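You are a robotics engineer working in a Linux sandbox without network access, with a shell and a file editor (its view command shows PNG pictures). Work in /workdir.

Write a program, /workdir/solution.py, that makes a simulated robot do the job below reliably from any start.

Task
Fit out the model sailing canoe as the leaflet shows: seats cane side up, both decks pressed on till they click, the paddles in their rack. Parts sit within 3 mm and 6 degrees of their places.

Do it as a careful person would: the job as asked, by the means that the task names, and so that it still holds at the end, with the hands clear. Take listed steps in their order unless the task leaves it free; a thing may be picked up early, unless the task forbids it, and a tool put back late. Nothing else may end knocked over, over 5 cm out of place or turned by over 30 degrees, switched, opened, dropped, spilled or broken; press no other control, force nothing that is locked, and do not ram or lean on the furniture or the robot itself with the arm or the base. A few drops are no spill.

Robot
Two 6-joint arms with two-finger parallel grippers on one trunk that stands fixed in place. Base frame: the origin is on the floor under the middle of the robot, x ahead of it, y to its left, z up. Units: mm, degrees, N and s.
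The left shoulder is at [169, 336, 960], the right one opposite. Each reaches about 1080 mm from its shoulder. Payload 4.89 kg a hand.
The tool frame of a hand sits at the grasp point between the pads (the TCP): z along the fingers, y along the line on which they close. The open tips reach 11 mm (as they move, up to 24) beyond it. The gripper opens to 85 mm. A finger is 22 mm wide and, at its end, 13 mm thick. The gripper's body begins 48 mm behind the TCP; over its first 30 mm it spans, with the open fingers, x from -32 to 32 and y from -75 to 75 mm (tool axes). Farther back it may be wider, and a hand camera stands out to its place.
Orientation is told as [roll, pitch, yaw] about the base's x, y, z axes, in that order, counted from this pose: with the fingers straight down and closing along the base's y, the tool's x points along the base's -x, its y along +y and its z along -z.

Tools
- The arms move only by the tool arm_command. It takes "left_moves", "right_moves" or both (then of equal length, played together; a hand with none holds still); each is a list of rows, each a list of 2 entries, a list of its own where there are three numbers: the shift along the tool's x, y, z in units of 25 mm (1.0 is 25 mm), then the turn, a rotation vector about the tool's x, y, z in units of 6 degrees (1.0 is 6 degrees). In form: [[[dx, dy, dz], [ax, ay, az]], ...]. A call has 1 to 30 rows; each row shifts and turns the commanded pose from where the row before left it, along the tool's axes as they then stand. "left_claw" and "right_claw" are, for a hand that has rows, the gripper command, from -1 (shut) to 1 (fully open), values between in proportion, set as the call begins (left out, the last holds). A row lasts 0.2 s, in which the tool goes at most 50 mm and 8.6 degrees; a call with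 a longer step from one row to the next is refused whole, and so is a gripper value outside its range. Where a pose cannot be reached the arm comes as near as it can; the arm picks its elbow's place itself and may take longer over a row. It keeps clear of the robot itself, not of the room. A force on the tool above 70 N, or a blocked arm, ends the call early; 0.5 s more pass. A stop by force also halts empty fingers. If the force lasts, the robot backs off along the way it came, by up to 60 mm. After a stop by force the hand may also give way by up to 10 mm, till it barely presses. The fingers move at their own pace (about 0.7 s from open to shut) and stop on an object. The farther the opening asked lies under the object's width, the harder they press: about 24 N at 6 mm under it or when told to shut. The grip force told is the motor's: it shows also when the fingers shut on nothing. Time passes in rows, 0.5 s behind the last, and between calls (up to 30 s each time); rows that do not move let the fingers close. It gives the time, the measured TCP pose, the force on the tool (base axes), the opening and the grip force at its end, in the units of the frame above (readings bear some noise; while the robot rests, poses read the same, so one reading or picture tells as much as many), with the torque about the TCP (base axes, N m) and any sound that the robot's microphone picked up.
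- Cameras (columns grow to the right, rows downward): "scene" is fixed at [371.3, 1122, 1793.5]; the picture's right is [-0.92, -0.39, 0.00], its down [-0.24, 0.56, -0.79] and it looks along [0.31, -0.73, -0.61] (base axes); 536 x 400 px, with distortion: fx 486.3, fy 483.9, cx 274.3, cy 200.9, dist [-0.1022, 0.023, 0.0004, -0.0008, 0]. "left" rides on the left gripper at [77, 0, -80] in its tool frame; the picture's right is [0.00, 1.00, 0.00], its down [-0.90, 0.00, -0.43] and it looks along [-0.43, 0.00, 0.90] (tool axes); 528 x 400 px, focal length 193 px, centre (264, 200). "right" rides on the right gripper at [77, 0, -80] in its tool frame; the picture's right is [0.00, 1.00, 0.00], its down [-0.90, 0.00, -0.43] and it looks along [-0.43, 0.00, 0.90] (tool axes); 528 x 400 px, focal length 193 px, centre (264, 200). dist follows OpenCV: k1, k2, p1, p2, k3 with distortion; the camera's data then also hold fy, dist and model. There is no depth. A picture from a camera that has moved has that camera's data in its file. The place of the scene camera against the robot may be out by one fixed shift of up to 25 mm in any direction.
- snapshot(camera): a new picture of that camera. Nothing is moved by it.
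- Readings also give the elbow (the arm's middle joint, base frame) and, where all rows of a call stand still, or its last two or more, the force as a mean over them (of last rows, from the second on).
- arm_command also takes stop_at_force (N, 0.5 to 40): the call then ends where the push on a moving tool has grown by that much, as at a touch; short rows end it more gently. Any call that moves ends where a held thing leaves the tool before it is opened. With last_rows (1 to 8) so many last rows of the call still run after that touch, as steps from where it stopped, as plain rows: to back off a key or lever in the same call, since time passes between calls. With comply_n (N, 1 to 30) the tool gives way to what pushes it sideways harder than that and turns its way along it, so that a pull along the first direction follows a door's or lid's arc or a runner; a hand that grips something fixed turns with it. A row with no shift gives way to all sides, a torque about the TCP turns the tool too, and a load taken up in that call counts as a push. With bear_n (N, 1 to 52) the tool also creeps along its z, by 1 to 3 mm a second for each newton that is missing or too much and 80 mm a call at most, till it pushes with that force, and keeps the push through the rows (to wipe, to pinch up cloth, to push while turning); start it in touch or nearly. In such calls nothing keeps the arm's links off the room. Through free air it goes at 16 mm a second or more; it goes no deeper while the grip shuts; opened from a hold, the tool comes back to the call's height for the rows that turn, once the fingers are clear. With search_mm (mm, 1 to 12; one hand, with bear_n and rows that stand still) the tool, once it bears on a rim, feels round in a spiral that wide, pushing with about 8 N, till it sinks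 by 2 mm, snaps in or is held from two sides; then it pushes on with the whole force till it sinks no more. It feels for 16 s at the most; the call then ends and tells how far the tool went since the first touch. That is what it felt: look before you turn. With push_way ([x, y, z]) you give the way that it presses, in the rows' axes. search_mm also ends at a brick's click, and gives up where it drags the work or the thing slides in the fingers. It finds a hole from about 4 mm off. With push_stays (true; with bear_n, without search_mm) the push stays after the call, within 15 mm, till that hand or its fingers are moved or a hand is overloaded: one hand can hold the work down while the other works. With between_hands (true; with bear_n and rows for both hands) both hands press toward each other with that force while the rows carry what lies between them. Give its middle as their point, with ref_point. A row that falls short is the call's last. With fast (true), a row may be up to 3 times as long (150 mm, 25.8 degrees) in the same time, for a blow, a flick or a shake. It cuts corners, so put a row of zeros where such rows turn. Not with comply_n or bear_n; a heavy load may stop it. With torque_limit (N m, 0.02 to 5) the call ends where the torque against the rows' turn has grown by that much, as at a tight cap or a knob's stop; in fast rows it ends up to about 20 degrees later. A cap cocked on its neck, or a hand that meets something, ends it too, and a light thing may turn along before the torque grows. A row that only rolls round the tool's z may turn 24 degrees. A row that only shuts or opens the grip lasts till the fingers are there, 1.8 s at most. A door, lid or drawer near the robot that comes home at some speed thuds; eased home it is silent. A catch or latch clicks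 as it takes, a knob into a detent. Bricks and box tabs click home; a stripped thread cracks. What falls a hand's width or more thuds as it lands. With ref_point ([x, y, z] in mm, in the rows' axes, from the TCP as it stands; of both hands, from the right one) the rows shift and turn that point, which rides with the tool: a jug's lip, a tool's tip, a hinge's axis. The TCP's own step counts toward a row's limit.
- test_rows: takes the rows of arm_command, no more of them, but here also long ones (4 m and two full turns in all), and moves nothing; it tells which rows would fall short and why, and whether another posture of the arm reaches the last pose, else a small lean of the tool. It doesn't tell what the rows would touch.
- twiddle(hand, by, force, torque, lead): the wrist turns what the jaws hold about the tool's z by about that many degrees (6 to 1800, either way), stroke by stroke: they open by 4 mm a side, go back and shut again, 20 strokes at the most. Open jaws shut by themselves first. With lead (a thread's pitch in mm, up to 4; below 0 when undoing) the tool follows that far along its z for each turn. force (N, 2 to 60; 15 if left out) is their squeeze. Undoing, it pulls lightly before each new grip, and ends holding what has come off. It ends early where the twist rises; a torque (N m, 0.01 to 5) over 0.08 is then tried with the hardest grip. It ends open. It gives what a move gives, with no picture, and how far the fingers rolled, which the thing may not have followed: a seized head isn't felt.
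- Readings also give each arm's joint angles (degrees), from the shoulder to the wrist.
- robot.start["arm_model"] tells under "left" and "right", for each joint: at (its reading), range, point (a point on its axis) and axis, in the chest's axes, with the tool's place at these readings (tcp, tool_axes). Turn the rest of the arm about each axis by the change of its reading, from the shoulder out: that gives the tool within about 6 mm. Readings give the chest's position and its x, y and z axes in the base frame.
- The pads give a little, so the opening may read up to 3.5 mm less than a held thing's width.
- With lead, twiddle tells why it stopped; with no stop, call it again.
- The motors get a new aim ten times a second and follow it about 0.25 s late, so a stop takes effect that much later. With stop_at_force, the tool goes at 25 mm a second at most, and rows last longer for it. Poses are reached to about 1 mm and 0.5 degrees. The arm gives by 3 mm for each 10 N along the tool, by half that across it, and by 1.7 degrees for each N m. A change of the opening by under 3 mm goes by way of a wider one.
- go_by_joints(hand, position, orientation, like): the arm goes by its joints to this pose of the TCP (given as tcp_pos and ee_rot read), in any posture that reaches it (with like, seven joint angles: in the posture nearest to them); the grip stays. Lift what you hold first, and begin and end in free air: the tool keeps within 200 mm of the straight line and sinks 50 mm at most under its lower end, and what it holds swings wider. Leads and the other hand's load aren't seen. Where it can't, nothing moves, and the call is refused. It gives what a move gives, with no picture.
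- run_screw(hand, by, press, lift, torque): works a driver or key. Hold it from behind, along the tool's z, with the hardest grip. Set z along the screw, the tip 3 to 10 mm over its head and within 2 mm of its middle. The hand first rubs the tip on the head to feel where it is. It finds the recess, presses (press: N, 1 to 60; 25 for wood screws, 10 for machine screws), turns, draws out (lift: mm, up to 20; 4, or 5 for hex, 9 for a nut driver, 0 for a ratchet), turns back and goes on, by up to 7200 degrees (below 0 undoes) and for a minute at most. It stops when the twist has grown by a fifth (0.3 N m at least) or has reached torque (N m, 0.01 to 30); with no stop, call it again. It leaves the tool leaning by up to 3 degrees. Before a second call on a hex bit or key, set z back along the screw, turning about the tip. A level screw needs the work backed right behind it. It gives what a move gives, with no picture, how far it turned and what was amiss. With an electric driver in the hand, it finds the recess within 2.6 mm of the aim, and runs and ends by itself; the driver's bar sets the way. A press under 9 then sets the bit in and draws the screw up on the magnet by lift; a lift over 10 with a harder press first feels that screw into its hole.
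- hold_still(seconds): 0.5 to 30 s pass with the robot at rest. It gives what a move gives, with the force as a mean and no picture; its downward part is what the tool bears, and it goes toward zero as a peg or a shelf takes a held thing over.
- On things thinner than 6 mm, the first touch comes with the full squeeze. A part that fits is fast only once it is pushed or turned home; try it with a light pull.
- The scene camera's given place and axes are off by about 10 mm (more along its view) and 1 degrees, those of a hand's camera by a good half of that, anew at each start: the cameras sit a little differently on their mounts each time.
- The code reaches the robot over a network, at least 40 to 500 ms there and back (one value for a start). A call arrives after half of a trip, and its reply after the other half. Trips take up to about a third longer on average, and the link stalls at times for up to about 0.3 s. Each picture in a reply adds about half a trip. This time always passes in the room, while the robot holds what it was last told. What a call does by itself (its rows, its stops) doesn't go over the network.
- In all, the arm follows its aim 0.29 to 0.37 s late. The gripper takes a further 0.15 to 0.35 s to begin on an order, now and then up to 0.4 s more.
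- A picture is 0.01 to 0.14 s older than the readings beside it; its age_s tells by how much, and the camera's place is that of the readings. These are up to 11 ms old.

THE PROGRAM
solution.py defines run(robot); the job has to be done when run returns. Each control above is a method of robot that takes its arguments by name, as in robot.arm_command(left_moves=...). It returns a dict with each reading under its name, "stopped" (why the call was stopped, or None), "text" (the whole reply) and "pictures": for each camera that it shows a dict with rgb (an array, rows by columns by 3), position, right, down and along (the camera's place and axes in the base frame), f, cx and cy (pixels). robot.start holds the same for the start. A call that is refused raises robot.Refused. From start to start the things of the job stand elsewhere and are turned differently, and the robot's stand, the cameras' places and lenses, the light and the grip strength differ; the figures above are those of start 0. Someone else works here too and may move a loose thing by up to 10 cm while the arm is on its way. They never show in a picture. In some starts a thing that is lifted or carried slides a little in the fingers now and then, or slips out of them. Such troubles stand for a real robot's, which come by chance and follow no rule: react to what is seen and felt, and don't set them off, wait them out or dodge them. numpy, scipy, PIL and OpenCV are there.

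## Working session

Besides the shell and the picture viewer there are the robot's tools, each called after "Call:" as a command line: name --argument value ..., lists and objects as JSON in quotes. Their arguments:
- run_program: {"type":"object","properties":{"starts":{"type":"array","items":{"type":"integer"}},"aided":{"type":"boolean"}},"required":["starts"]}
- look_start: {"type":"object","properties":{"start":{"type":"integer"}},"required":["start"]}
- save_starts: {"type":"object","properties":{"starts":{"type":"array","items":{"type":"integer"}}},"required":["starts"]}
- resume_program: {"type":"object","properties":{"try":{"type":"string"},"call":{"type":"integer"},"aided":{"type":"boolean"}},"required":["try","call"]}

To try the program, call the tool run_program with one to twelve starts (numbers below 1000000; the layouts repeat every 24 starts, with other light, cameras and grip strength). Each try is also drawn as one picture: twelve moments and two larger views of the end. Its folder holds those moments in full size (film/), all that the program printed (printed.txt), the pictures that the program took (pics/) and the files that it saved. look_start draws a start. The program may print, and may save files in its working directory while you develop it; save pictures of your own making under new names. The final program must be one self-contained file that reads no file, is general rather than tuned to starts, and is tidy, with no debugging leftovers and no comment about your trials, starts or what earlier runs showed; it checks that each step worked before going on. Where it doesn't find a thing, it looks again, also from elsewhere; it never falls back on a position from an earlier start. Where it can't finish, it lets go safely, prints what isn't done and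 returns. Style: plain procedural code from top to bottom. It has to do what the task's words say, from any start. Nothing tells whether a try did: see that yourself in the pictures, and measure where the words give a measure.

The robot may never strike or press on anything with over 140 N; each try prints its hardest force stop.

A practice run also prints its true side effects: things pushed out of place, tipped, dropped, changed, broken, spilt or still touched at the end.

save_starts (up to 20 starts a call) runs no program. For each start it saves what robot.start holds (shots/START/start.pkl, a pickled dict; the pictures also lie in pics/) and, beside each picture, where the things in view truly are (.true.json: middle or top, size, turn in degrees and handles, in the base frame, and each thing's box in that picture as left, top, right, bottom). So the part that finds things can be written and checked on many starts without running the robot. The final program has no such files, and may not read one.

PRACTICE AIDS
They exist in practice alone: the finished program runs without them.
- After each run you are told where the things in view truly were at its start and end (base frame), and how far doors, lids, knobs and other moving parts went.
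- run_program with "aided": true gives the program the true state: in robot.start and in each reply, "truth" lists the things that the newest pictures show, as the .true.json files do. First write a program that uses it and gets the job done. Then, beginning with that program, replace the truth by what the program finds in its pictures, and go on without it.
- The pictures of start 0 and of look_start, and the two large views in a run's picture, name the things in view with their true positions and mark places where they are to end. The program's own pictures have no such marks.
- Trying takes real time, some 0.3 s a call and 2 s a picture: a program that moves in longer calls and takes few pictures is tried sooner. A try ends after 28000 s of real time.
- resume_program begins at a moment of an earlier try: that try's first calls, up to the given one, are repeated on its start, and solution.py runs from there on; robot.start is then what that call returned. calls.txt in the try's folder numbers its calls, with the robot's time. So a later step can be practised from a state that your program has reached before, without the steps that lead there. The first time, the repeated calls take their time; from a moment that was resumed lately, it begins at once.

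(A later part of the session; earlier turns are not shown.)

```bash
cd /workdir; cat src/g_job.py
```

```text
# ---------------------------------------------------------------- watching the held part

SLIGHTLY = np.array([1, 1, 0.4, 0.5, 0.5, 1.5])
JUST_TAKEN = np.array([1.0, 0.5, 0.5, 0.7, 1.0, 0.7])
CARRIED = np.array([0.3, 0.2, 0.2, 0.15, 0.25, 0.2])
SLIDING = np.array([1, 0, 1, 0, 0, 0])
ALONG_PADS = np.array([1, 0, 1, 0, 1, 0])


def still_held(world):
    """Whether the fingers still close on the part; if not, it counts as fallen and the hand rises clear of it."""
    held = world["held"]
    if held and gap_of(world, held["hand"]) < held["width"] - 2.5:
        tool, world["held"] = tool_of(world, held["hand"]), None
        world["fallen"][held["name"]] = tool @ held["pose"]
        world["poses"].pop(held["name"], None)
        go(world, held["hand"], shift(z=70) @ tool)
    return world["held"] is not None


def pads_of(view):
    """The frame between the pads: they close along its y, and its z points down as nearly as it can."""
    pads = view["tool"] @ shift(z=finger_tip(view["gap"]) - 5)
    return pads @ turn("y", np.degrees(np.arctan2(-pads[2, 0], -pads[2, 2])))


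def rolling(world):
    """How much more freely the held part turns about the upright than a flat one would."""
    return np.eye(6)[5] * (world["held"]["name"] in (*DECKS, *LEANS))


def contours(view):
    """For each pixel, the direction of the picture's edge there as a vector of twice the angle; short where it is faint."""
    logs = cv2.GaussianBlur(np.log(view["rgb"] + 12), (0, 0), 0.8)
    right, down = cv2.Sobel(logs, -1, 1, 0), cv2.Sobel(logs, -1, 0, 1)
    vectors = np.dstack([(right ** 2 - down ** 2).sum(2), (2 * right * down).sum(2)])
    return vectors / (np.linalg.norm(vectors, axis=2, keepdims=True) + 0.1)


def note_marks(world, view):
    """Notes the edges and the grain that the view shows on the held part, to tell later whether it has slid."""
    held, camera, vectors = world["held"], camera_of(world, view), contours(view)
    shape, pose = world["shapes"][held["name"]], view["tool"] @ held["pose"]
    mask, corners = np.zeros_like(view["free"]), project(world, view, moved(pose, shape["corners"]))[0]
    for solid in shape["solids"]:
        cv2.fillConvexPoly(mask, cv2.convexHull(corners[solid].round().astype(np.int32)), 1)
    spots = np.argwhere(mask * cv2.erode(view["free"], np.ones((3, 3))) * (np.linalg.norm(vectors, axis=2) > 0.3))[:, ::-1]
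    spots = spots[::len(spots) // 500 + 1]
    cloud = moved(pose, shape["cloud"])
    pixels, local = project(world, view, cloud[~hidden_by(shape, pose, camera[:3, 3], cloud)])
    depths = local[cKDTree(pixels).query(spots)[1], 2:]
    points = moved(camera, np.c_[(spots - view["centre"]) / view["f"] * depths, depths])
    seen = in_sight(world, view, points, [held["name"]])
    held["marks"] = moved(inverse(pose), points[seen]), sample(vectors, spots[seen]), inverse(camera) @ pose


def follow_marks(world, view):
    """The held part's pose in a later view, and the share of its marks that is met there.

    Between the pads it can only slide, which it mostly does downward, and swing; a round handle may also roll.
    """
    points, vectors, relative = world["held"]["marks"]
    pads, image = pads_of(view), contours(view)
    before, finds = camera_of(world, view) @ relative, []
    for ways, wariness in ((SLIDING, 0), (ALONG_PADS + 2 * rolling(world), 0.06)):
        best = before
        for scale, count in ((3, 1500), (2, 500), (1, 300), (0.5, 200), (0.25, 100), (0.12, 100)):
            poses = np.array([best, *scattered(world, np.tile(best, (count, 1, 1)), scale * ways, pads)])
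            pixels = project(world, view, points @ poses[:, :3, :3].transpose(0, 2, 1) + poses[:, None, :3, 3])[0]
            met = (sample(image, pixels) * vectors).sum((1, 2)) / ((vectors ** 2).sum() + 2)
            slides = poses @ inverse(before) @ pads - pads
            scores = met - np.linalg.norm(slides[:, :3, 3] * (0.02, 0.02, 0.004), axis=1) - 0.85 * np.linalg.norm(slides[:, :3, 0], axis=1)
            best = poses[scores.argmax()]
        finds.append((scores.max() - wariness, best, met[scores.argmax()]))
    return max(finds, key=lambda found: found[0])[1:]


def measure_grip(world, spread):
    """Looks how the held part sits in the fingers. Returns the picture, or None if the part can't be made out."""
    held = world["held"]
    view = look(world, held["hand"])
    pose, share = follow_marks(world, view)
    pose, met = fit_edges(world, held["name"], pose, [view], spread + rolling(world), pads_of(view), reaches=(4, 3, 2, 2))
    if share < 0.2 and met < 0.6:
        return None
    world["poses"][held["name"]], held["pose"] = pose, inverse(view["tool"]) @ pose
    note_marks(world, view)
    return view


# ---------------------------------------------------------------- moving parts

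# Where a part is tried, from its aim, if it doesn't sink in: along the pads and across them.
FEELING_ROUND = [(0, 0)] + [(side * along, side * across) for along, across in
                            ((0.7, 0), (0, 0.6), (1.5, 0), (0.8, 0.8), (0.8, -0.8), (2.3, 0), (0, 1.4), (1.7, 0.9), (1.7, -0.9), (3.1, 0))
                            for side in (1, -1)]
HEAVIEST_PART = 0.7


def let_go(world):
    """Opens the fingers a little and lifts them off the part."""
    held, world["held"] = world["held"], None
    tool = tool_of(world, held["hand"])
    pose = world["poses"][held["name"]] = tool @ held["pose"]
    if held["name"] in world["fallen"] or pose[2, 2] < 0.9:
        world["fallen"][held["name"]] = pose
    command(world, held["hand"], [STILL] * 4, held["opening"])
    glide(world, held["hand"], rising(tool, HOVER), 4)


def lower(world, target):
    """Lowers the held part till it touches or the tool is at the target, and lets go."""
    if still_held(world):
        glide(world, world["held"]["hand"], target, 2.5, stop_at_force=3)
    if still_held(world):
        let_go(world)


def set_down(world, goal):
    """Lays the held part at a pose on the table, or as near to it as the fingers allow. Returns whether the hand is free."""
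    held = world["held"]
    target = goal @ inverse(held["pose"])
    target[2, 3] += max(0, world["table"] + 1 - lowest(target[None], held["width"], load_of(world, held["hand"]))[0])
    if (np.isfinite(strain(world, held["hand"], target[None])[0] + crowding(target, held["width"], held["opening"], obstacles(world, [held["name"]])))
            and travel(world, held["hand"], rising(target, HOVER))):
        lower(world, target)
    return not still_held(world)


def put_aside(world):
    """Frees the hand, if it still holds a part: that goes to a free spot, or else back where it came from."""
    if still_held(world):
        name = world["held"]["name"]
        spots = free_spots(world, name)
        goals = [goal for angle in RIGHTING + ANYHOW for spot in spots for goal in tipped(world, name, spot, [angle])]
        any(set_down(world, goal) for goal in goals + [world["held"]["from"]])


def seems_moved(world, name, view):
    """Whether a last look at a part shows it to be no longer where it was; not so if it has been found there again."""
    pose, evidence = world["poses"][name], evidence_for(world, name, [view])
    if apart(pose, world["doubted"])[0] < 2:
        return False
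    here = refined(world, name, pose, [view], evidence, SLIGHTLY)
    seeds = scattered(world, np.tile(pose, (400, 1, 1)), np.array([10, 10, 0, 0, 0, 6]))
    other = search(world, name, seeds, [view], evidence, np.array([2, 2, 0.1, 0.1, 0.1, 2]), keep=(4, 2))
    return merit(here) < 0.6 or merit(other) > merit(here) + 0.15 and apart(other[0], pose)[0] > 3


def take(world, name, plan, views):
    """Grips a part as planned and lifts it. Returns whether it is well held."""
    hand = plan["hand"]
    if not travel(world, hand, rising(world["poses"][name] @ plan["grip"], HOVER), plan["opening"]):
        return False
    view = look(world, hand)
    if seems_moved(world, name, view):
        world["doubted"] = world["poses"][name]
        return False
    pose = world["poses"][name] = fit_edges(world, name, world["poses"][name], [*views, view], SLIGHTLY, reaches=(3, 2, 2))[0]
    target = pose @ plan["grip"]
    target[2, 3] += max(0, world["table"] + 1 - lowest(target[None], plan["width"])[0])
    glide(world, hand, rising(target, HOVER - 8))
    if glide(world, hand, target, 3, stop_at_force=4):
        if name in IN_BLOCK and lowest(target[None], plan["width"])[0] < world["table"] + 2.5:
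            bear_down(world, hand, 2, target[2, 3] - 2)
        left_over = difference(inverse(tool_of(world, hand)) @ target, np.eye(4)) * ALONG_PADS
        command(world, hand, [STILL] * 4, 0)
        if abs(gap_of(world, hand) - plan["width"]) < 2.5:
            world["held"] = {"name": name, "hand": hand, "pose": nudged(np.eye(4), left_over) @ inverse(target) @ pose,
                             "width": plan["width"], "opening": min(plan["width"] + 8, plan["opening"]), "from": pose, "clicked": False}
            return lift(world, target)
        command(world, hand, [STILL] * 4, plan["opening"])
    world["missed"].append(target)
    glide(world, hand, rising(target, HOVER))
    return False


def lift(world, grip):
    """Lifts the part that has just been gripped, or lets it be if it sticks or brings more along. Returns whether it is well held."""
    held = world["held"]
    hand, name, start = held["hand"], held["name"], held["from"]
    world["put in"].discard(name)
    note_marks(world, look(world, hand))
    if name in IN_BLOCK and start[2, 2] > 0.99:
        # A part that leans in its hole binds there.
        grip = levelled(start, (0, 0, 8)) @ inverse(start) @ grip
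        glide(world, hand, grip, 1.5, stop_at_force=3)
    free = still_held(world) and glide(world, hand, rising(grip, max(HOVER, PLACES[name][1] + 8)), 4, stop_at_force=10)
    if not free or name in IN_BLOCK and weight_on(world, hand) > HEAVIEST_PART:
        lower(world, grip)
    return still_held(world) and measure_grip(world, JUST_TAKEN) is not None


def aim(world, place):
    """Looks at the held part and at the hull. Returns the part's goal, or None if the part can't be made out."""
    view = measure_grip(world, CARRIED)
    if view is None:
        return None
    hull, met = fit_edges(world, "hull", world["poses"]["hull"], [view], [0.4, 0.4, 0.15, 0.03, 0.03, 0.1])
    if met < 0.55:
        return None
    if apart(hull, world["poses"]["hull"])[0] > 1.5:
        move_hull(world, hull)
    return hull @ place


def feel_length(world, goal):
    """A tall part that bears while its foot should still be over the rim of its place has slid down by that much."""
    if still_held(world) and world["held"]["name"] in IN_BLOCK:
        held, tool = world["held"], tool_of(world, world["held"]["hand"])
        slid = (tool @ held["pose"])[2, 3] - goal[2, 3] - PLACES[held["name"]][1]
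        if 1.5 < slid < 12:
            held["pose"] = inverse(tool) @ shift(z=-slid) @ tool @ held["pose"]
            note_marks(world, look(world, held["hand"]))


def press_home(world, goal):
    """Lowers the held part till it bears, and presses a deck till it clicks. Returns whether it went home."""
    held = world["held"]
    hand, name, seat = held["hand"], held["name"], (goal @ inverse(held["pose"]))[2, 3]
    bear_down(world, hand, 3, seat + 0.8)
    if not still_held(world):
        return False
    if name in DECKS:
        for force in (6, 14):
            if not held["clicked"] and tool_of(world, hand)[2, 3] < seat + 3:
                bear_down(world, hand, force, seat)
                bear_down(world, hand, 2, seat)
        return still_held(world) and held["clicked"]
    pose, share = follow_marks(world, look(world, hand))
    step = difference(pose, goal)
    if name in IN_BLOCK:
        feel_length(world, goal)
        return tool_of(world, hand)[2, 3] < seat + 6.5 and np.linalg.norm(step[3:5]) < 8
    return share > 0.2 and -2.5 < step[2] < 1.6 and np.linalg.norm(step[3:]) < 3


def hover(world, place, offset):
    """Brings the held part, by sight, to just over its place in the hull. Returns its goal, or None if that fails."""
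    held = world["held"]
    depth, across = PLACES[held["name"]][1], tool_of(world, held["hand"])[:3, 1]
    for height in (depth + 4, depth + 2.5):
        goal = aim(world, place) if still_held(world) else None
        if goal is None:
            return None
        over = shift(*offset @ np.array([np.cross(across, (0, 0, 1)), across])[:, :2], height) @ goal @ inverse(held["pose"])
        if not glide(world, held["hand"], over, stop_at_force=4):
            feel_length(world, goal)
            return None
    settle(world, held["hand"], over, held["pose"][:3, 3])
    return goal if still_held(world) else None


def insert(world, goal):
    """Carries the held part to its place and sets it in. Returns whether it went home."""
    held, mishaps = world["held"], 0
    hand, name, depth = held["hand"], held["name"], PLACES[held["name"]][1]
    place = inverse(world["poses"]["hull"]) @ goal
    for offset in FEELING_ROUND:
        above = shift(z=depth + 22) @ world["poses"]["hull"] @ place @ inverse(held["pose"])
        if not travel(world, hand, above):
            break
        goal = hover(world, place, offset)
        if goal is not None and press_home(world, goal):
            if name in LEANS:
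                glide(world, hand, leaning(name, goal, (0, LEANS[name])) @ world["commanded"][hand], 1.5, stop_at_force=3)
            if not still_held(world):
                break
            world["put in"].add(name)
            world["fallen"].pop(name, None)
            let_go(world)
            return True
        if still_held(world):
            glide(world, hand, shift(z=max(above[2, 3] - tool_of(world, hand)[2, 3], 1)) @ world["commanded"][hand], 3, stop_at_force=10)
        mishaps += goal is None
        if not still_held(world) or mishaps > 3:
            break
        if goal is None and mishaps == 2:
            survey(world)
    return False


# ---------------------------------------------------------------- the job

def move_part(world, name, views):
    """Takes a part to its place; if it can't be gripped well, it or what lies on it goes to a free spot. Returns whether that worked."""
    part = lying_on(world, name) or name
    if part == name:
        plan = plan_fitting(world, name, world["poses"][name])
        if plan:
            return take(world, name, plan, views) and insert(world, plan["goal"])
    else:
        views = locate(world, part)
        if lying_on(world, name) != part:
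            return True
    plan = views and plan_shifting(world, part)
    return plan and take(world, part, plan, views) and set_down(world, plan["goal"])


def stand_upright(world, name):
    """A paddle that leans in its slot is pushed on till its foot is at the other wall, and then tipped back to rest on that one.

    Returns whether it had to be touched.
    """
    goal = nearest_goal(world, name)
    lean = np.degrees(world["poses"][name][:3, 2] @ goal[:3, 1])
    plan = abs(lean) > 1.6 and plan_fitting(world, name, goal)
    if not (plan and plan["width"] < 10 and travel(world, plan["hand"], rising(goal @ plan["grip"], HOVER), plan["width"] + 24)):
        return False
    hand, target = plan["hand"], goal @ plan["grip"]
    if glide(world, hand, target, 3, stop_at_force=2):
        for push in (12 + 5.5, -12 - 1.5, 0):
            glide(world, hand, shift(*goal[:3, 1] * np.sign(lean) * push) @ target, 1, stop_at_force=1.5)
    glide(world, hand, rising(target, HOVER), 4)
    world["poses"][name] = goal
    return True


def fit_part(world, name):
    """Works on a part till it is seen to sit in its place. Returns whether it does."""
    touches = 0
    for _ in range(12):
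        views = locate(world, name)
        if views and in_place(world, name, world["poses"][name]):
            if name in PADDLES and touches < 2 and stand_upright(world, name):
                touches += 1
                continue
            world["fitted"].append(name)
            return True
        if not views or HELD_IN_BY.get(name) in world["fitted"]:
            break
        if not move_part(world, name, views):
            put_aside(world)
            if world["held"]:
                break
            survey(world)
    return False


def check_canoe(world):
    """Looks the canoe over; a part that no longer seems to be in its place doesn't count as fitted."""
    views = close_views(world, "hull") or overview(world)
    for name in list(world["fitted"]):
        pose, met, _ = find_seated(world, name, views)
        if met < 0.3 or not in_place(world, name, pose):
            world["fitted"].remove(name)


def withdraw(world):
    """Lets go of whatever is still held, on what lies below it, and takes both hands away."""
    put_aside(world)
    if world["held"]:
        tool = tool_of(world, world["held"]["hand"])
        lower(world, shift(z=world["table"] - lowest(tool[None], world["held"]["width"], load_of(world, world["held"]["hand"]))[0]) @ tool)
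    for hand in SIDES:
        go(world, hand, parking(hand))


def run(robot):
    world = {"robot": robot, "reading": robot.start, "chest": np.array(robot.start["chest position"]), "table": TABLE_HEIGHT,
             "random": np.random.default_rng(0), "shapes": build_shapes(), "mount": {hand: np.eye(4) for hand in SIDES},
             "poses": {}, "held": None, "doubted": np.eye(4), "missed": [], "fallen": {}, "put in": set(), "fitted": []}
    world["commanded"] = {hand: tool_of(world, hand) for hand in SIDES}
    try:
        survey(world)
        if "hull" in world["poses"] and all(fit_part(world, name) for name in PLACES):
            check_canoe(world)
            for name in [name for name in PLACES if name not in world["fitted"]]:
                if not world["held"]:
                    fit_part(world, name)
    except robot.Refused as refusal:
        print("A call was refused:", refusal)
    withdraw(world)
    missing = [name for name in PLACES if name not in world["fitted"]]
    print("Not fitted: " + ", ".join(missing) if missing else "The canoe is fitted out.")
```

```bash
cd /workdir; cat src/e_finding.py
```

```text
# ---------------------------------------------------------------- finding things

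CAMERA = shift(77, 0, -80) @ turn("y", -25.5) @ turn("z", 90)
LEVEL = np.array([6, 6, 0.5, 0.3, 0.3, 6])
ANY_WAY = np.array([4, 4, 4, 9, 9, 7])
UPRIGHT = np.array([1.5, 1.5, 1, 3, 3, 4])
HULL_SPREAD = np.array([10, 10, 1, 0.02, 0.02, 3])
SLID_ON_TABLE = np.array([3, 3, 0.03, 0.005, 0.005, 0.5])
KIT_SPREAD = 520.0


def look(world, hand):
    """A new picture from a hand's camera, with all that is needed to measure in it."""
    picture = world["robot"].snapshot(camera=hand)["pictures"][hand]
    told = shift(*picture["position"])
    told[:3, :3] = Rotation.from_matrix(np.c_[picture["right"], picture["down"], picture["along"]]).as_matrix()
    view = {"hand": hand, "rgb": np.float32(picture["rgb"]), "told": told, "tool": tool_of(world, hand),
            "gap": gap_of(world, hand), "f": picture["f"], "centre": np.array([picture["cx"], picture["cy"]]) - 0.5}
    view["paints"], view["free"] = paint_maps(view["rgb"]), clear_of_hand(view, world["mount"][hand])
    if world["held"]:
        world["poses"][world["held"]["name"]] = tool_of(world, world["held"]["hand"]) @ world["held"]["pose"]
    return view


def overview(world, yaw=0):
    """Pictures of the whole table from above."""
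    views = [look(world, hand) for hand, side in SIDES.items() for x, y in ((730, 420), (880, 420), (880, 140), (730, 140))
             if travel(world, hand, poses_of([x, y * side, 1030, 0, -12, yaw * side])[0])]
    return views or [look(world, hand) for hand in SIDES]


def cheapest(options, further_cost):
    """Of options (cost, choice), the choice whose cost is least with its further cost added, and that cost."""
    best, least = None, np.inf
    for cost, choice in sorted(options, key=lambda option: option[0]):
        if cost >= least:
            break
        cost += further_cost(choice)
        if cost < least:
            best, least = choice, cost
    return best, least


def viewpoint(world, name, views):
    """A hand and a pose for it from which a thing is well seen, from another side than in the views."""
    shape, scene = world["shapes"][name], obstacles(world)
    middle, points = moved(world["poses"][name], shape["middle"]), moved(world["poses"][name], shape["few faces"][::5, :3])
    earlier = [unit(middle - camera_of(world, view)[:3, 3]) for view in views]
    options = []
    for hand, side in SIDES.items():
        away = unit(middle[:2] - (60, 420 * side))
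        yaw, lean, farther = np.array(list(itertools.product(range(0, 360, 30), (0, 16, 32), (1, 1.3, 1.7)))).T
        poses = poses_of(np.c_[np.zeros((len(yaw), 3)), lean * away[1], -lean * away[0], yaw])
        rays = poses[:, :3, :3] @ unit(np.array([-0.35, 0, 1]))
        poses[:, :3, 3] = middle - rays * farther[:, None] * (125 + 0.8 * shape["radius"]) - poses[:, :3, :3] @ CAMERA[:3, 3]
        tool = tool_of(world, hand)
        costs = (strain(world, hand, poses) / 2 + 2 * (farther - 1) + 8 * (rays[:, 2] + 0.85) ** 2
                 + np.linalg.norm(poses[:, :3, 3] - tool[:3, 3], axis=1) / 1000 + (1 - poses[:, :3, 0] @ tool[:3, 0]) / 8
                 + sum(12 * np.maximum(rays @ ray - 0.75, 0) for ray in earlier))
        roomy = open_room(world, hand, poses, gap_of(world, hand), scene) > SAFE_ROOM
        options += [(cost, (hand, pose)) for cost, pose in zip(costs[roomy], poses[roomy])]

    def hindrance(choice):
        hand, pose = choice
        if hand_room(pose, gap_of(world, hand), scene, room=SAFE_ROOM) < SAFE_ROOM - 1:
            return np.inf
        eye = (pose @ CAMERA)[:3, 3]
        return 4 * np.any([hidden_by(world["shapes"][other], place, eye, points)
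                           for other, place in world["poses"].items() if other != name], axis=0).mean()

    return cheapest(options, hindrance)[0]


def close_views(world, name, count=2):
    views = []
    for _ in range(count):
        choice = viewpoint(world, name, views)
        if choice and travel(world, *choice):
            views.append(look(world, choice[0]))
    return views


def spread_of(world, name):
    if name in PLANKS or name in world["fallen"]:
        return ANY_WAY
    return UPRIGHT if name in IN_BLOCK else 2 * LEVEL if name == "leaflet" else LEVEL


def stances_of(world, name):
    """Ways in which a thing may lie over the table, before it is turned about the upright."""
    if name in IN_BLOCK:
        return np.array([shift(z=3) @ turn("x", angle) for angle in (-90, 90)])
    return np.array([shift(z=z) for z in ((4, 4, 4, 12, 20) if name in PLANKS else (0,))])


def convincing(found, least=0.95):
    return merit(found) > least and min(found[1:]) > 0.2


def beyond_doubt(name, found):
    """The flat parts look so much alike that only a very good fit rules out a piece of another one."""
    return convincing(found, 1.3 if name in PLANKS + DECKS else 0.95)


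def evidence_for(world, name, views):
    """Colour evidence in which the things that this one may lie on or stand in count as its background."""
    behind = ["rest", "block"] if name in PLACES else []
    if name in world["fallen"]:
        behind += ["hull", *world["fitted"]]
    elif name in PLACES and over_hull(world, name):
        behind = ["hull", *world["fitted"]]
    return [colour_evidence(world, name, view, behind) for view in views]


def over_hull(world, name):
    poses = world["poses"]
    return name in poses and (np.abs(moved(inverse(poses["hull"]), poses[name][:3, 3])[:2] - (20, 0)) < (75, 200)).all()


def find_near(world, name, pose, views):
    """Searches the views for a thing close to a pose. It is taken to have stayed there, and a plank to lie level,
    unless another pose fits the pictures clearly better."""
    evidence, spread, shape = evidence_for(world, name, views), spread_of(world, name), world["shapes"][name]
    length = np.eye(3)[2 if name in IN_BLOCK and name in world["fallen"] else 0] * shape["radius"]
    found = refined(world, name, pose, views, evidence, spread / 2)
    for _ in range(3):
        seeds = np.array([*scattered(world, np.tile(pose, (60, 1, 1)), spread), *(pose @ turn("z", angle) for angle in range(0, 360, 12)),
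                          *(pose @ shift(*share * length) for share in np.linspace(-0.5, 0.5, 21))])
        other = search(world, name, seeds, views, evidence, spread, keep=(5, 3))
        if merit(other) < merit(found) + (0.15 if name in IN_BLOCK else 0.04):
            break
        found, pose = other, other[0]
    if spread is ANY_WAY:
        seeds = np.array([shift(z=z) @ levelled(found[0], shape["middle"]) for z in (-3, 0, 3)])
        level = search(world, name, seeds, views, evidence, [2, 2, 3, 0.2, 0.2, 3], keep=(1, 1))
        if merit(level) > merit(found) - (0.2 if name == "yoke" else 0.06):
            found = level
    return found


def find(world, name, views):
    """Searches the views for a thing anywhere on the stretch of table where the kit is laid out."""
    evidence = evidence_for(world, name, views)
    seeds = seeds_on_paint(world, name, stances_of(world, name), views, evidence)
    if name in world["fallen"]:
        seeds = np.vstack([seeds[np.linalg.norm(seeds[:, :2, 3] - world["fallen"][name][:2, 3], axis=1) < 300],
                           seeds_in_space(world, name, views, evidence)])
    elif name == "leaflet":
        seeds = seeds[seeds[:, 0, 0] > 0.6]
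    elif name != "hull":
        seeds = seeds[np.abs(seeds[:, 1, 3] - world["poses"]["hull"][1, 3]) < KIT_SPREAD]
    return find_near(world, name, search(world, name, seeds, views, evidence, spread_of(world, name))[0], views)


def find_tall_parts(world, views):
    """The tall parts stand in the block; they also tell which way round it is."""
    names = [name for name in IN_BLOCK if name not in world["poses"] and name not in world["fallen"]]
    evidence = evidence_for(world, "block", views)
    blocks = [world["poses"]["block"] @ turn("z", angle) for angle in (0, 180)]
    scores = np.array([colour_scores(world, name, blocks @ IN_BLOCK[name], views, evidence) for name in names]).reshape(-1, 2)
    way = scores.sum(0).argmax()
    world["poses"]["block"] = blocks[way]
    world["poses"].update({name: blocks[way] @ IN_BLOCK[name] for name, score in zip(names, scores[:, way]) if score > 0})


def socket_darkness(world, name, views):
    """How much darker the middle of a deck's knob is than its rim, as a logarithm."""
    ring = moved(world["poses"][name], prism(np.vstack([circle(0, 0, 1.0, 8), circle(0, 0, 5.0, 8)]), [24]))
    ratios = []
    for view in views:
        if in_sight(world, view, ring, [name]).all():
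            light = sample(view["rgb"], project(world, view, ring)[0]).sum(1)
            ratios.append(np.log(np.median(light[8:]) / (light[:8].mean() + 1)))
    return float(np.mean(ratios)) if ratios else 0.0


def tell_decks_apart(world, views):
    """The stern deck is the one with a socket in its knob. Returns whether the two had been mixed up."""
    poses = world["poses"]
    mixed = (all(name in poses and name in loose_things(world) for name in DECKS)
             and socket_darkness(world, "bow deck", views) > socket_darkness(world, "stern deck", views) + 0.25)
    if mixed:
        poses["bow deck"], poses["stern deck"] = poses["stern deck"], poses["bow deck"]
    return mixed


def cane_shown(world, name, pose, views):
    """1 if the top of a seat at that pose is speckled like cane, -1 if it is plain, 0 if no view shows it."""
    spots, values = moved(pose, box(range(-18, 19), range(-6, 7), [4])), []
    for view in views:
        seen = in_sight(world, view, spots, [name])
        if seen.mean() > 0.4 and unit(camera_of(world, view)[:3, 3] - pose[:3, 3]) @ pose[:3, 2] > 0.45:
            light = np.log(view["rgb"].sum(2) + 10)
            values.append(np.median(np.abs(sample(light - cv2.GaussianBlur(light, (0, 0), 2), project(world, view, spots[seen])[0]))))
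    return np.sign(max(values) - 0.022) if values else 0


def right_side_up(world, name, pose, views):
    """A plank fits the pictures as well when it is turned over: a seat's top is its cane side, another's the upper one."""
    return max((pose, pose @ turn("x", 180)), key=lambda side: side[2, 2] / 4 + (name in SEATS and cane_shown(world, name, side, views)))


def loose_things(world):
    return [name for name in world["shapes"] if name not in ("hull", *world["fitted"], world["held"] and world["held"]["name"])]


def find_things(world, views):
    """Keeps the loose things that the views clearly show where they were, and searches for all others."""
    poses, doubtful = world["poses"], {}
    for name in set(world["fallen"]) & set(loose_things(world)):
        poses.pop(name, None)
    at_hull = {name: poses[name] for name in loose_things(world) if over_hull(world, name)}
    for name in [name for name in loose_things(world) if name in poses]:
        found = find_near(world, name, poses[name], views)
        if beyond_doubt(name, found):
            poses[name] = found[0]
        else:
            doubtful[name] = [found]
            del poses[name]
    for name in ["leaflet", "rest", "block", *PLANKS[:3], *DECKS, *PLANKS[3:]]:
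        if name not in poses and name not in world["fallen"]:
            found = max([*doubtful.get(name, []), find(world, name, views)], key=merit)
            if convincing(found) or name not in PLACES and found[2] > 0.25:
                poses[name] = found[0]
        if name == "block" and name in poses:
            find_tall_parts(world, views)
    # What is in the hull is hard to make out from afar; a close look will tell.
    poses.update({name: pose for name, pose in at_hull.items() if name not in poses})
    if "rest" in poses:
        poses["rest"] = find_near(world, "rest", poses["rest"], views)[0]
    tell_decks_apart(world, views)


def find_fallen(world, name, views):
    """Searches for a part that has left the fingers, in the views and in closer ones of where that happened."""
    world["poses"][name] = world["fallen"][name]
    views = close_views(world, name, 3) + views
    del world["poses"][name]
    found = find(world, name, views)
    if convincing(found, 0.8):
        world["poses"][name] = found[0]


def calibrate(world, hull, views):
    """Learns, by close looks at the hull from all sides, how the cameras really sit. Returns whether that worked."""
    hull = world["poses"]["hull"] = fit_edges(world, "hull", hull, views, HULL_SPREAD, reaches=(12, 9, 6, 4, 3), calibrate=True)[0]
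    close = [look(world, hand) for hand, side in reversed(SIDES.items())
             for y, z, lean, yaw in ((120, 150, 0, 80), (100, 165, -25, 0), (130, 165, -20, -85), (110, 150, 0, -175))
             if travel(world, hand, poses_of([hull[0, 3] - 15, hull[1, 3] + y * side, world["table"] + z, 0, lean, yaw * side])[0])]
    # Pictures from one side can't tell a shift of the hull from one of the cameras; those from the other sides can.
    steps = box(range(-24, 25, 2), range(-24, 25, 2), [0])
    on_mount = {view["hand"]: steps @ camera_of(world, view)[:3, :3] for view in views}
    scores = np.zeros(len(steps))
    for view, evidence in zip(close, evidence_for(world, "hull", close)):
        poses = np.tile(hull, (len(steps), 1, 1))
        poses[:, :3, 3] += steps - on_mount[view["hand"]] @ camera_of(world, view)[:3, :3].T
        scores += colour_scores(world, "hull", poses, [view], [evidence])
    for hand in on_mount:
        world["mount"][hand] = world["mount"][hand] @ shift(*on_mount[hand][scores.argmax()])
    hull, met = fit_edges(world, "hull", shift(*steps[scores.argmax()]) @ hull, views + close, HULL_SPREAD, calibrate=True)
    if met < 0.65:
        world["poses"], world["mount"] = {}, {hand: np.eye(4) for hand in SIDES}
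        return False
    world["poses"]["hull"], world["table"] = hull, hull[2, 3]
    return True


def move_hull(world, hull):
    """Notes a new pose of the hull, and takes along what is fitted in it."""
    poses = world["poses"]
    poses.update({name: hull @ inverse(poses["hull"]) @ poses[name] for name in world["fitted"]}, hull=hull)


def find_hull(world, views):
    """Finds the hull, unless it still is where it was. Returns whether it is found."""
    poses, bare = world["poses"], {**world, "poses": {}}
    if "hull" in poses and fit_edges(world, "hull", poses["hull"], views, HULL_SPREAD / 100, reaches=(2,))[1] > 0.7:
        return True
    hull, met, colour = find(bare, "hull", views)
    if met < 0.25 or colour < 0.2:
        return False
    hull = shift(*hull[:2, 3], world["table"]) @ turn("z", heading(hull))
    if "hull" not in poses:
        return calibrate(world, hull, views)
    move_hull(world, fit_edges(bare, "hull", hull, views, SLID_ON_TABLE)[0])
    return True


def survey(world):
    """Looks over the table, if need be from other sides too, till the hull and every part are found."""
    for yaw in (0, 40, -40):
        views = overview(world, yaw)
        if find_hull(world, views):
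            find_things(world, views)
            for name in [name for name in world["fallen"] if name not in world["poses"]]:
                find_fallen(world, name, views)
            if all(name in world["poses"] for name in PLACES):
                break


def goals_of(world, name):
    return [world["poses"]["hull"] @ PLACES[name][0] @ turn("z", angle) for angle in ((0, 180) if name in PLANKS + PADDLES else (0,))]


def nearest_goal(world, name):
    return min(goals_of(world, name), key=lambda goal: apart(goal, world["poses"][name])[1])


def leaning(name, pose, angles):
    """What tips a tall part, which stands in its place at that pose, about the middle of its hole."""
    hole = pose @ shift(z=PLACES[name][1] / 2)
    return hole @ spin([*angles, 0]) @ inverse(hole)


def in_place(world, name, pose):
    """Whether a part was felt to go home and, at that pose, sits in its place; tall parts may lean in their holes."""
    most_angle = 4.0 if name in PLANKS else 5.0
    steps = [difference(pose, goal) for goal in goals_of(world, name)] if name in world["put in"] else []
    return any(np.hypot(*step[:2]) < 2.5 and -3 < step[2] < 2.2 and np.linalg.norm(step[3:]) < most_angle for step in steps)


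def find_seated(world, name, views):
    """Fits a part to the views in the few ways in which it can be off once it has been put in its place."""
    goal, evidence = nearest_goal(world, name), evidence_for(world, name, views)
    spread = [0.03, 1, 2, 0.05, 3, 1.5] if name in PLANKS else [0.1, 0.1, 1, 3, 3, 4]
    leans = ((0, 0), (0, 2.8), (0, -2.8), (2.8, 0), (-2.8, 0)) if name in IN_BLOCK else ((0, 0),)
    return max((refined(world, name, leaning(name, goal, angles) @ goal, views, evidence, spread, goal @ shift(z=PLACES[name][1] / 2))
                for angles in leans), key=merit)


def locate(world, name):
    """Looks closely at a part; if it isn't where it was, searches the table for it. Returns the pictures that show it."""
    for attempt in range(3):
        if attempt or name not in world["poses"]:
            survey(world)
        if name not in world["poses"]:
            break
        fallen = name in world["fallen"]
        views = close_views(world, name, 2 + (attempt > 0 or fallen or name in PLANKS and name not in world["put in"]))
        if not views:
            continue
        found = find_seated(world, name, views) if name in world["put in"] else None
        if not (found and convincing(found, 0.8) and in_place(world, name, found[0])):
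            found = find_near(world, name, world["poses"][name], views)
            if fallen and not convincing(found, 1.4):
                found = max(found, find(world, name, views), key=merit)
            if not (beyond_doubt(name, found) or (attempt or fallen) and convincing(found, 0.95 - 0.1 * fallen * attempt)):
                continue
        world["poses"][name] = right_side_up(world, name, found[0], views) if name in PLANKS else found[0]
        if not (name in DECKS and tell_decks_apart(world, views)):
            return views
    return []
```

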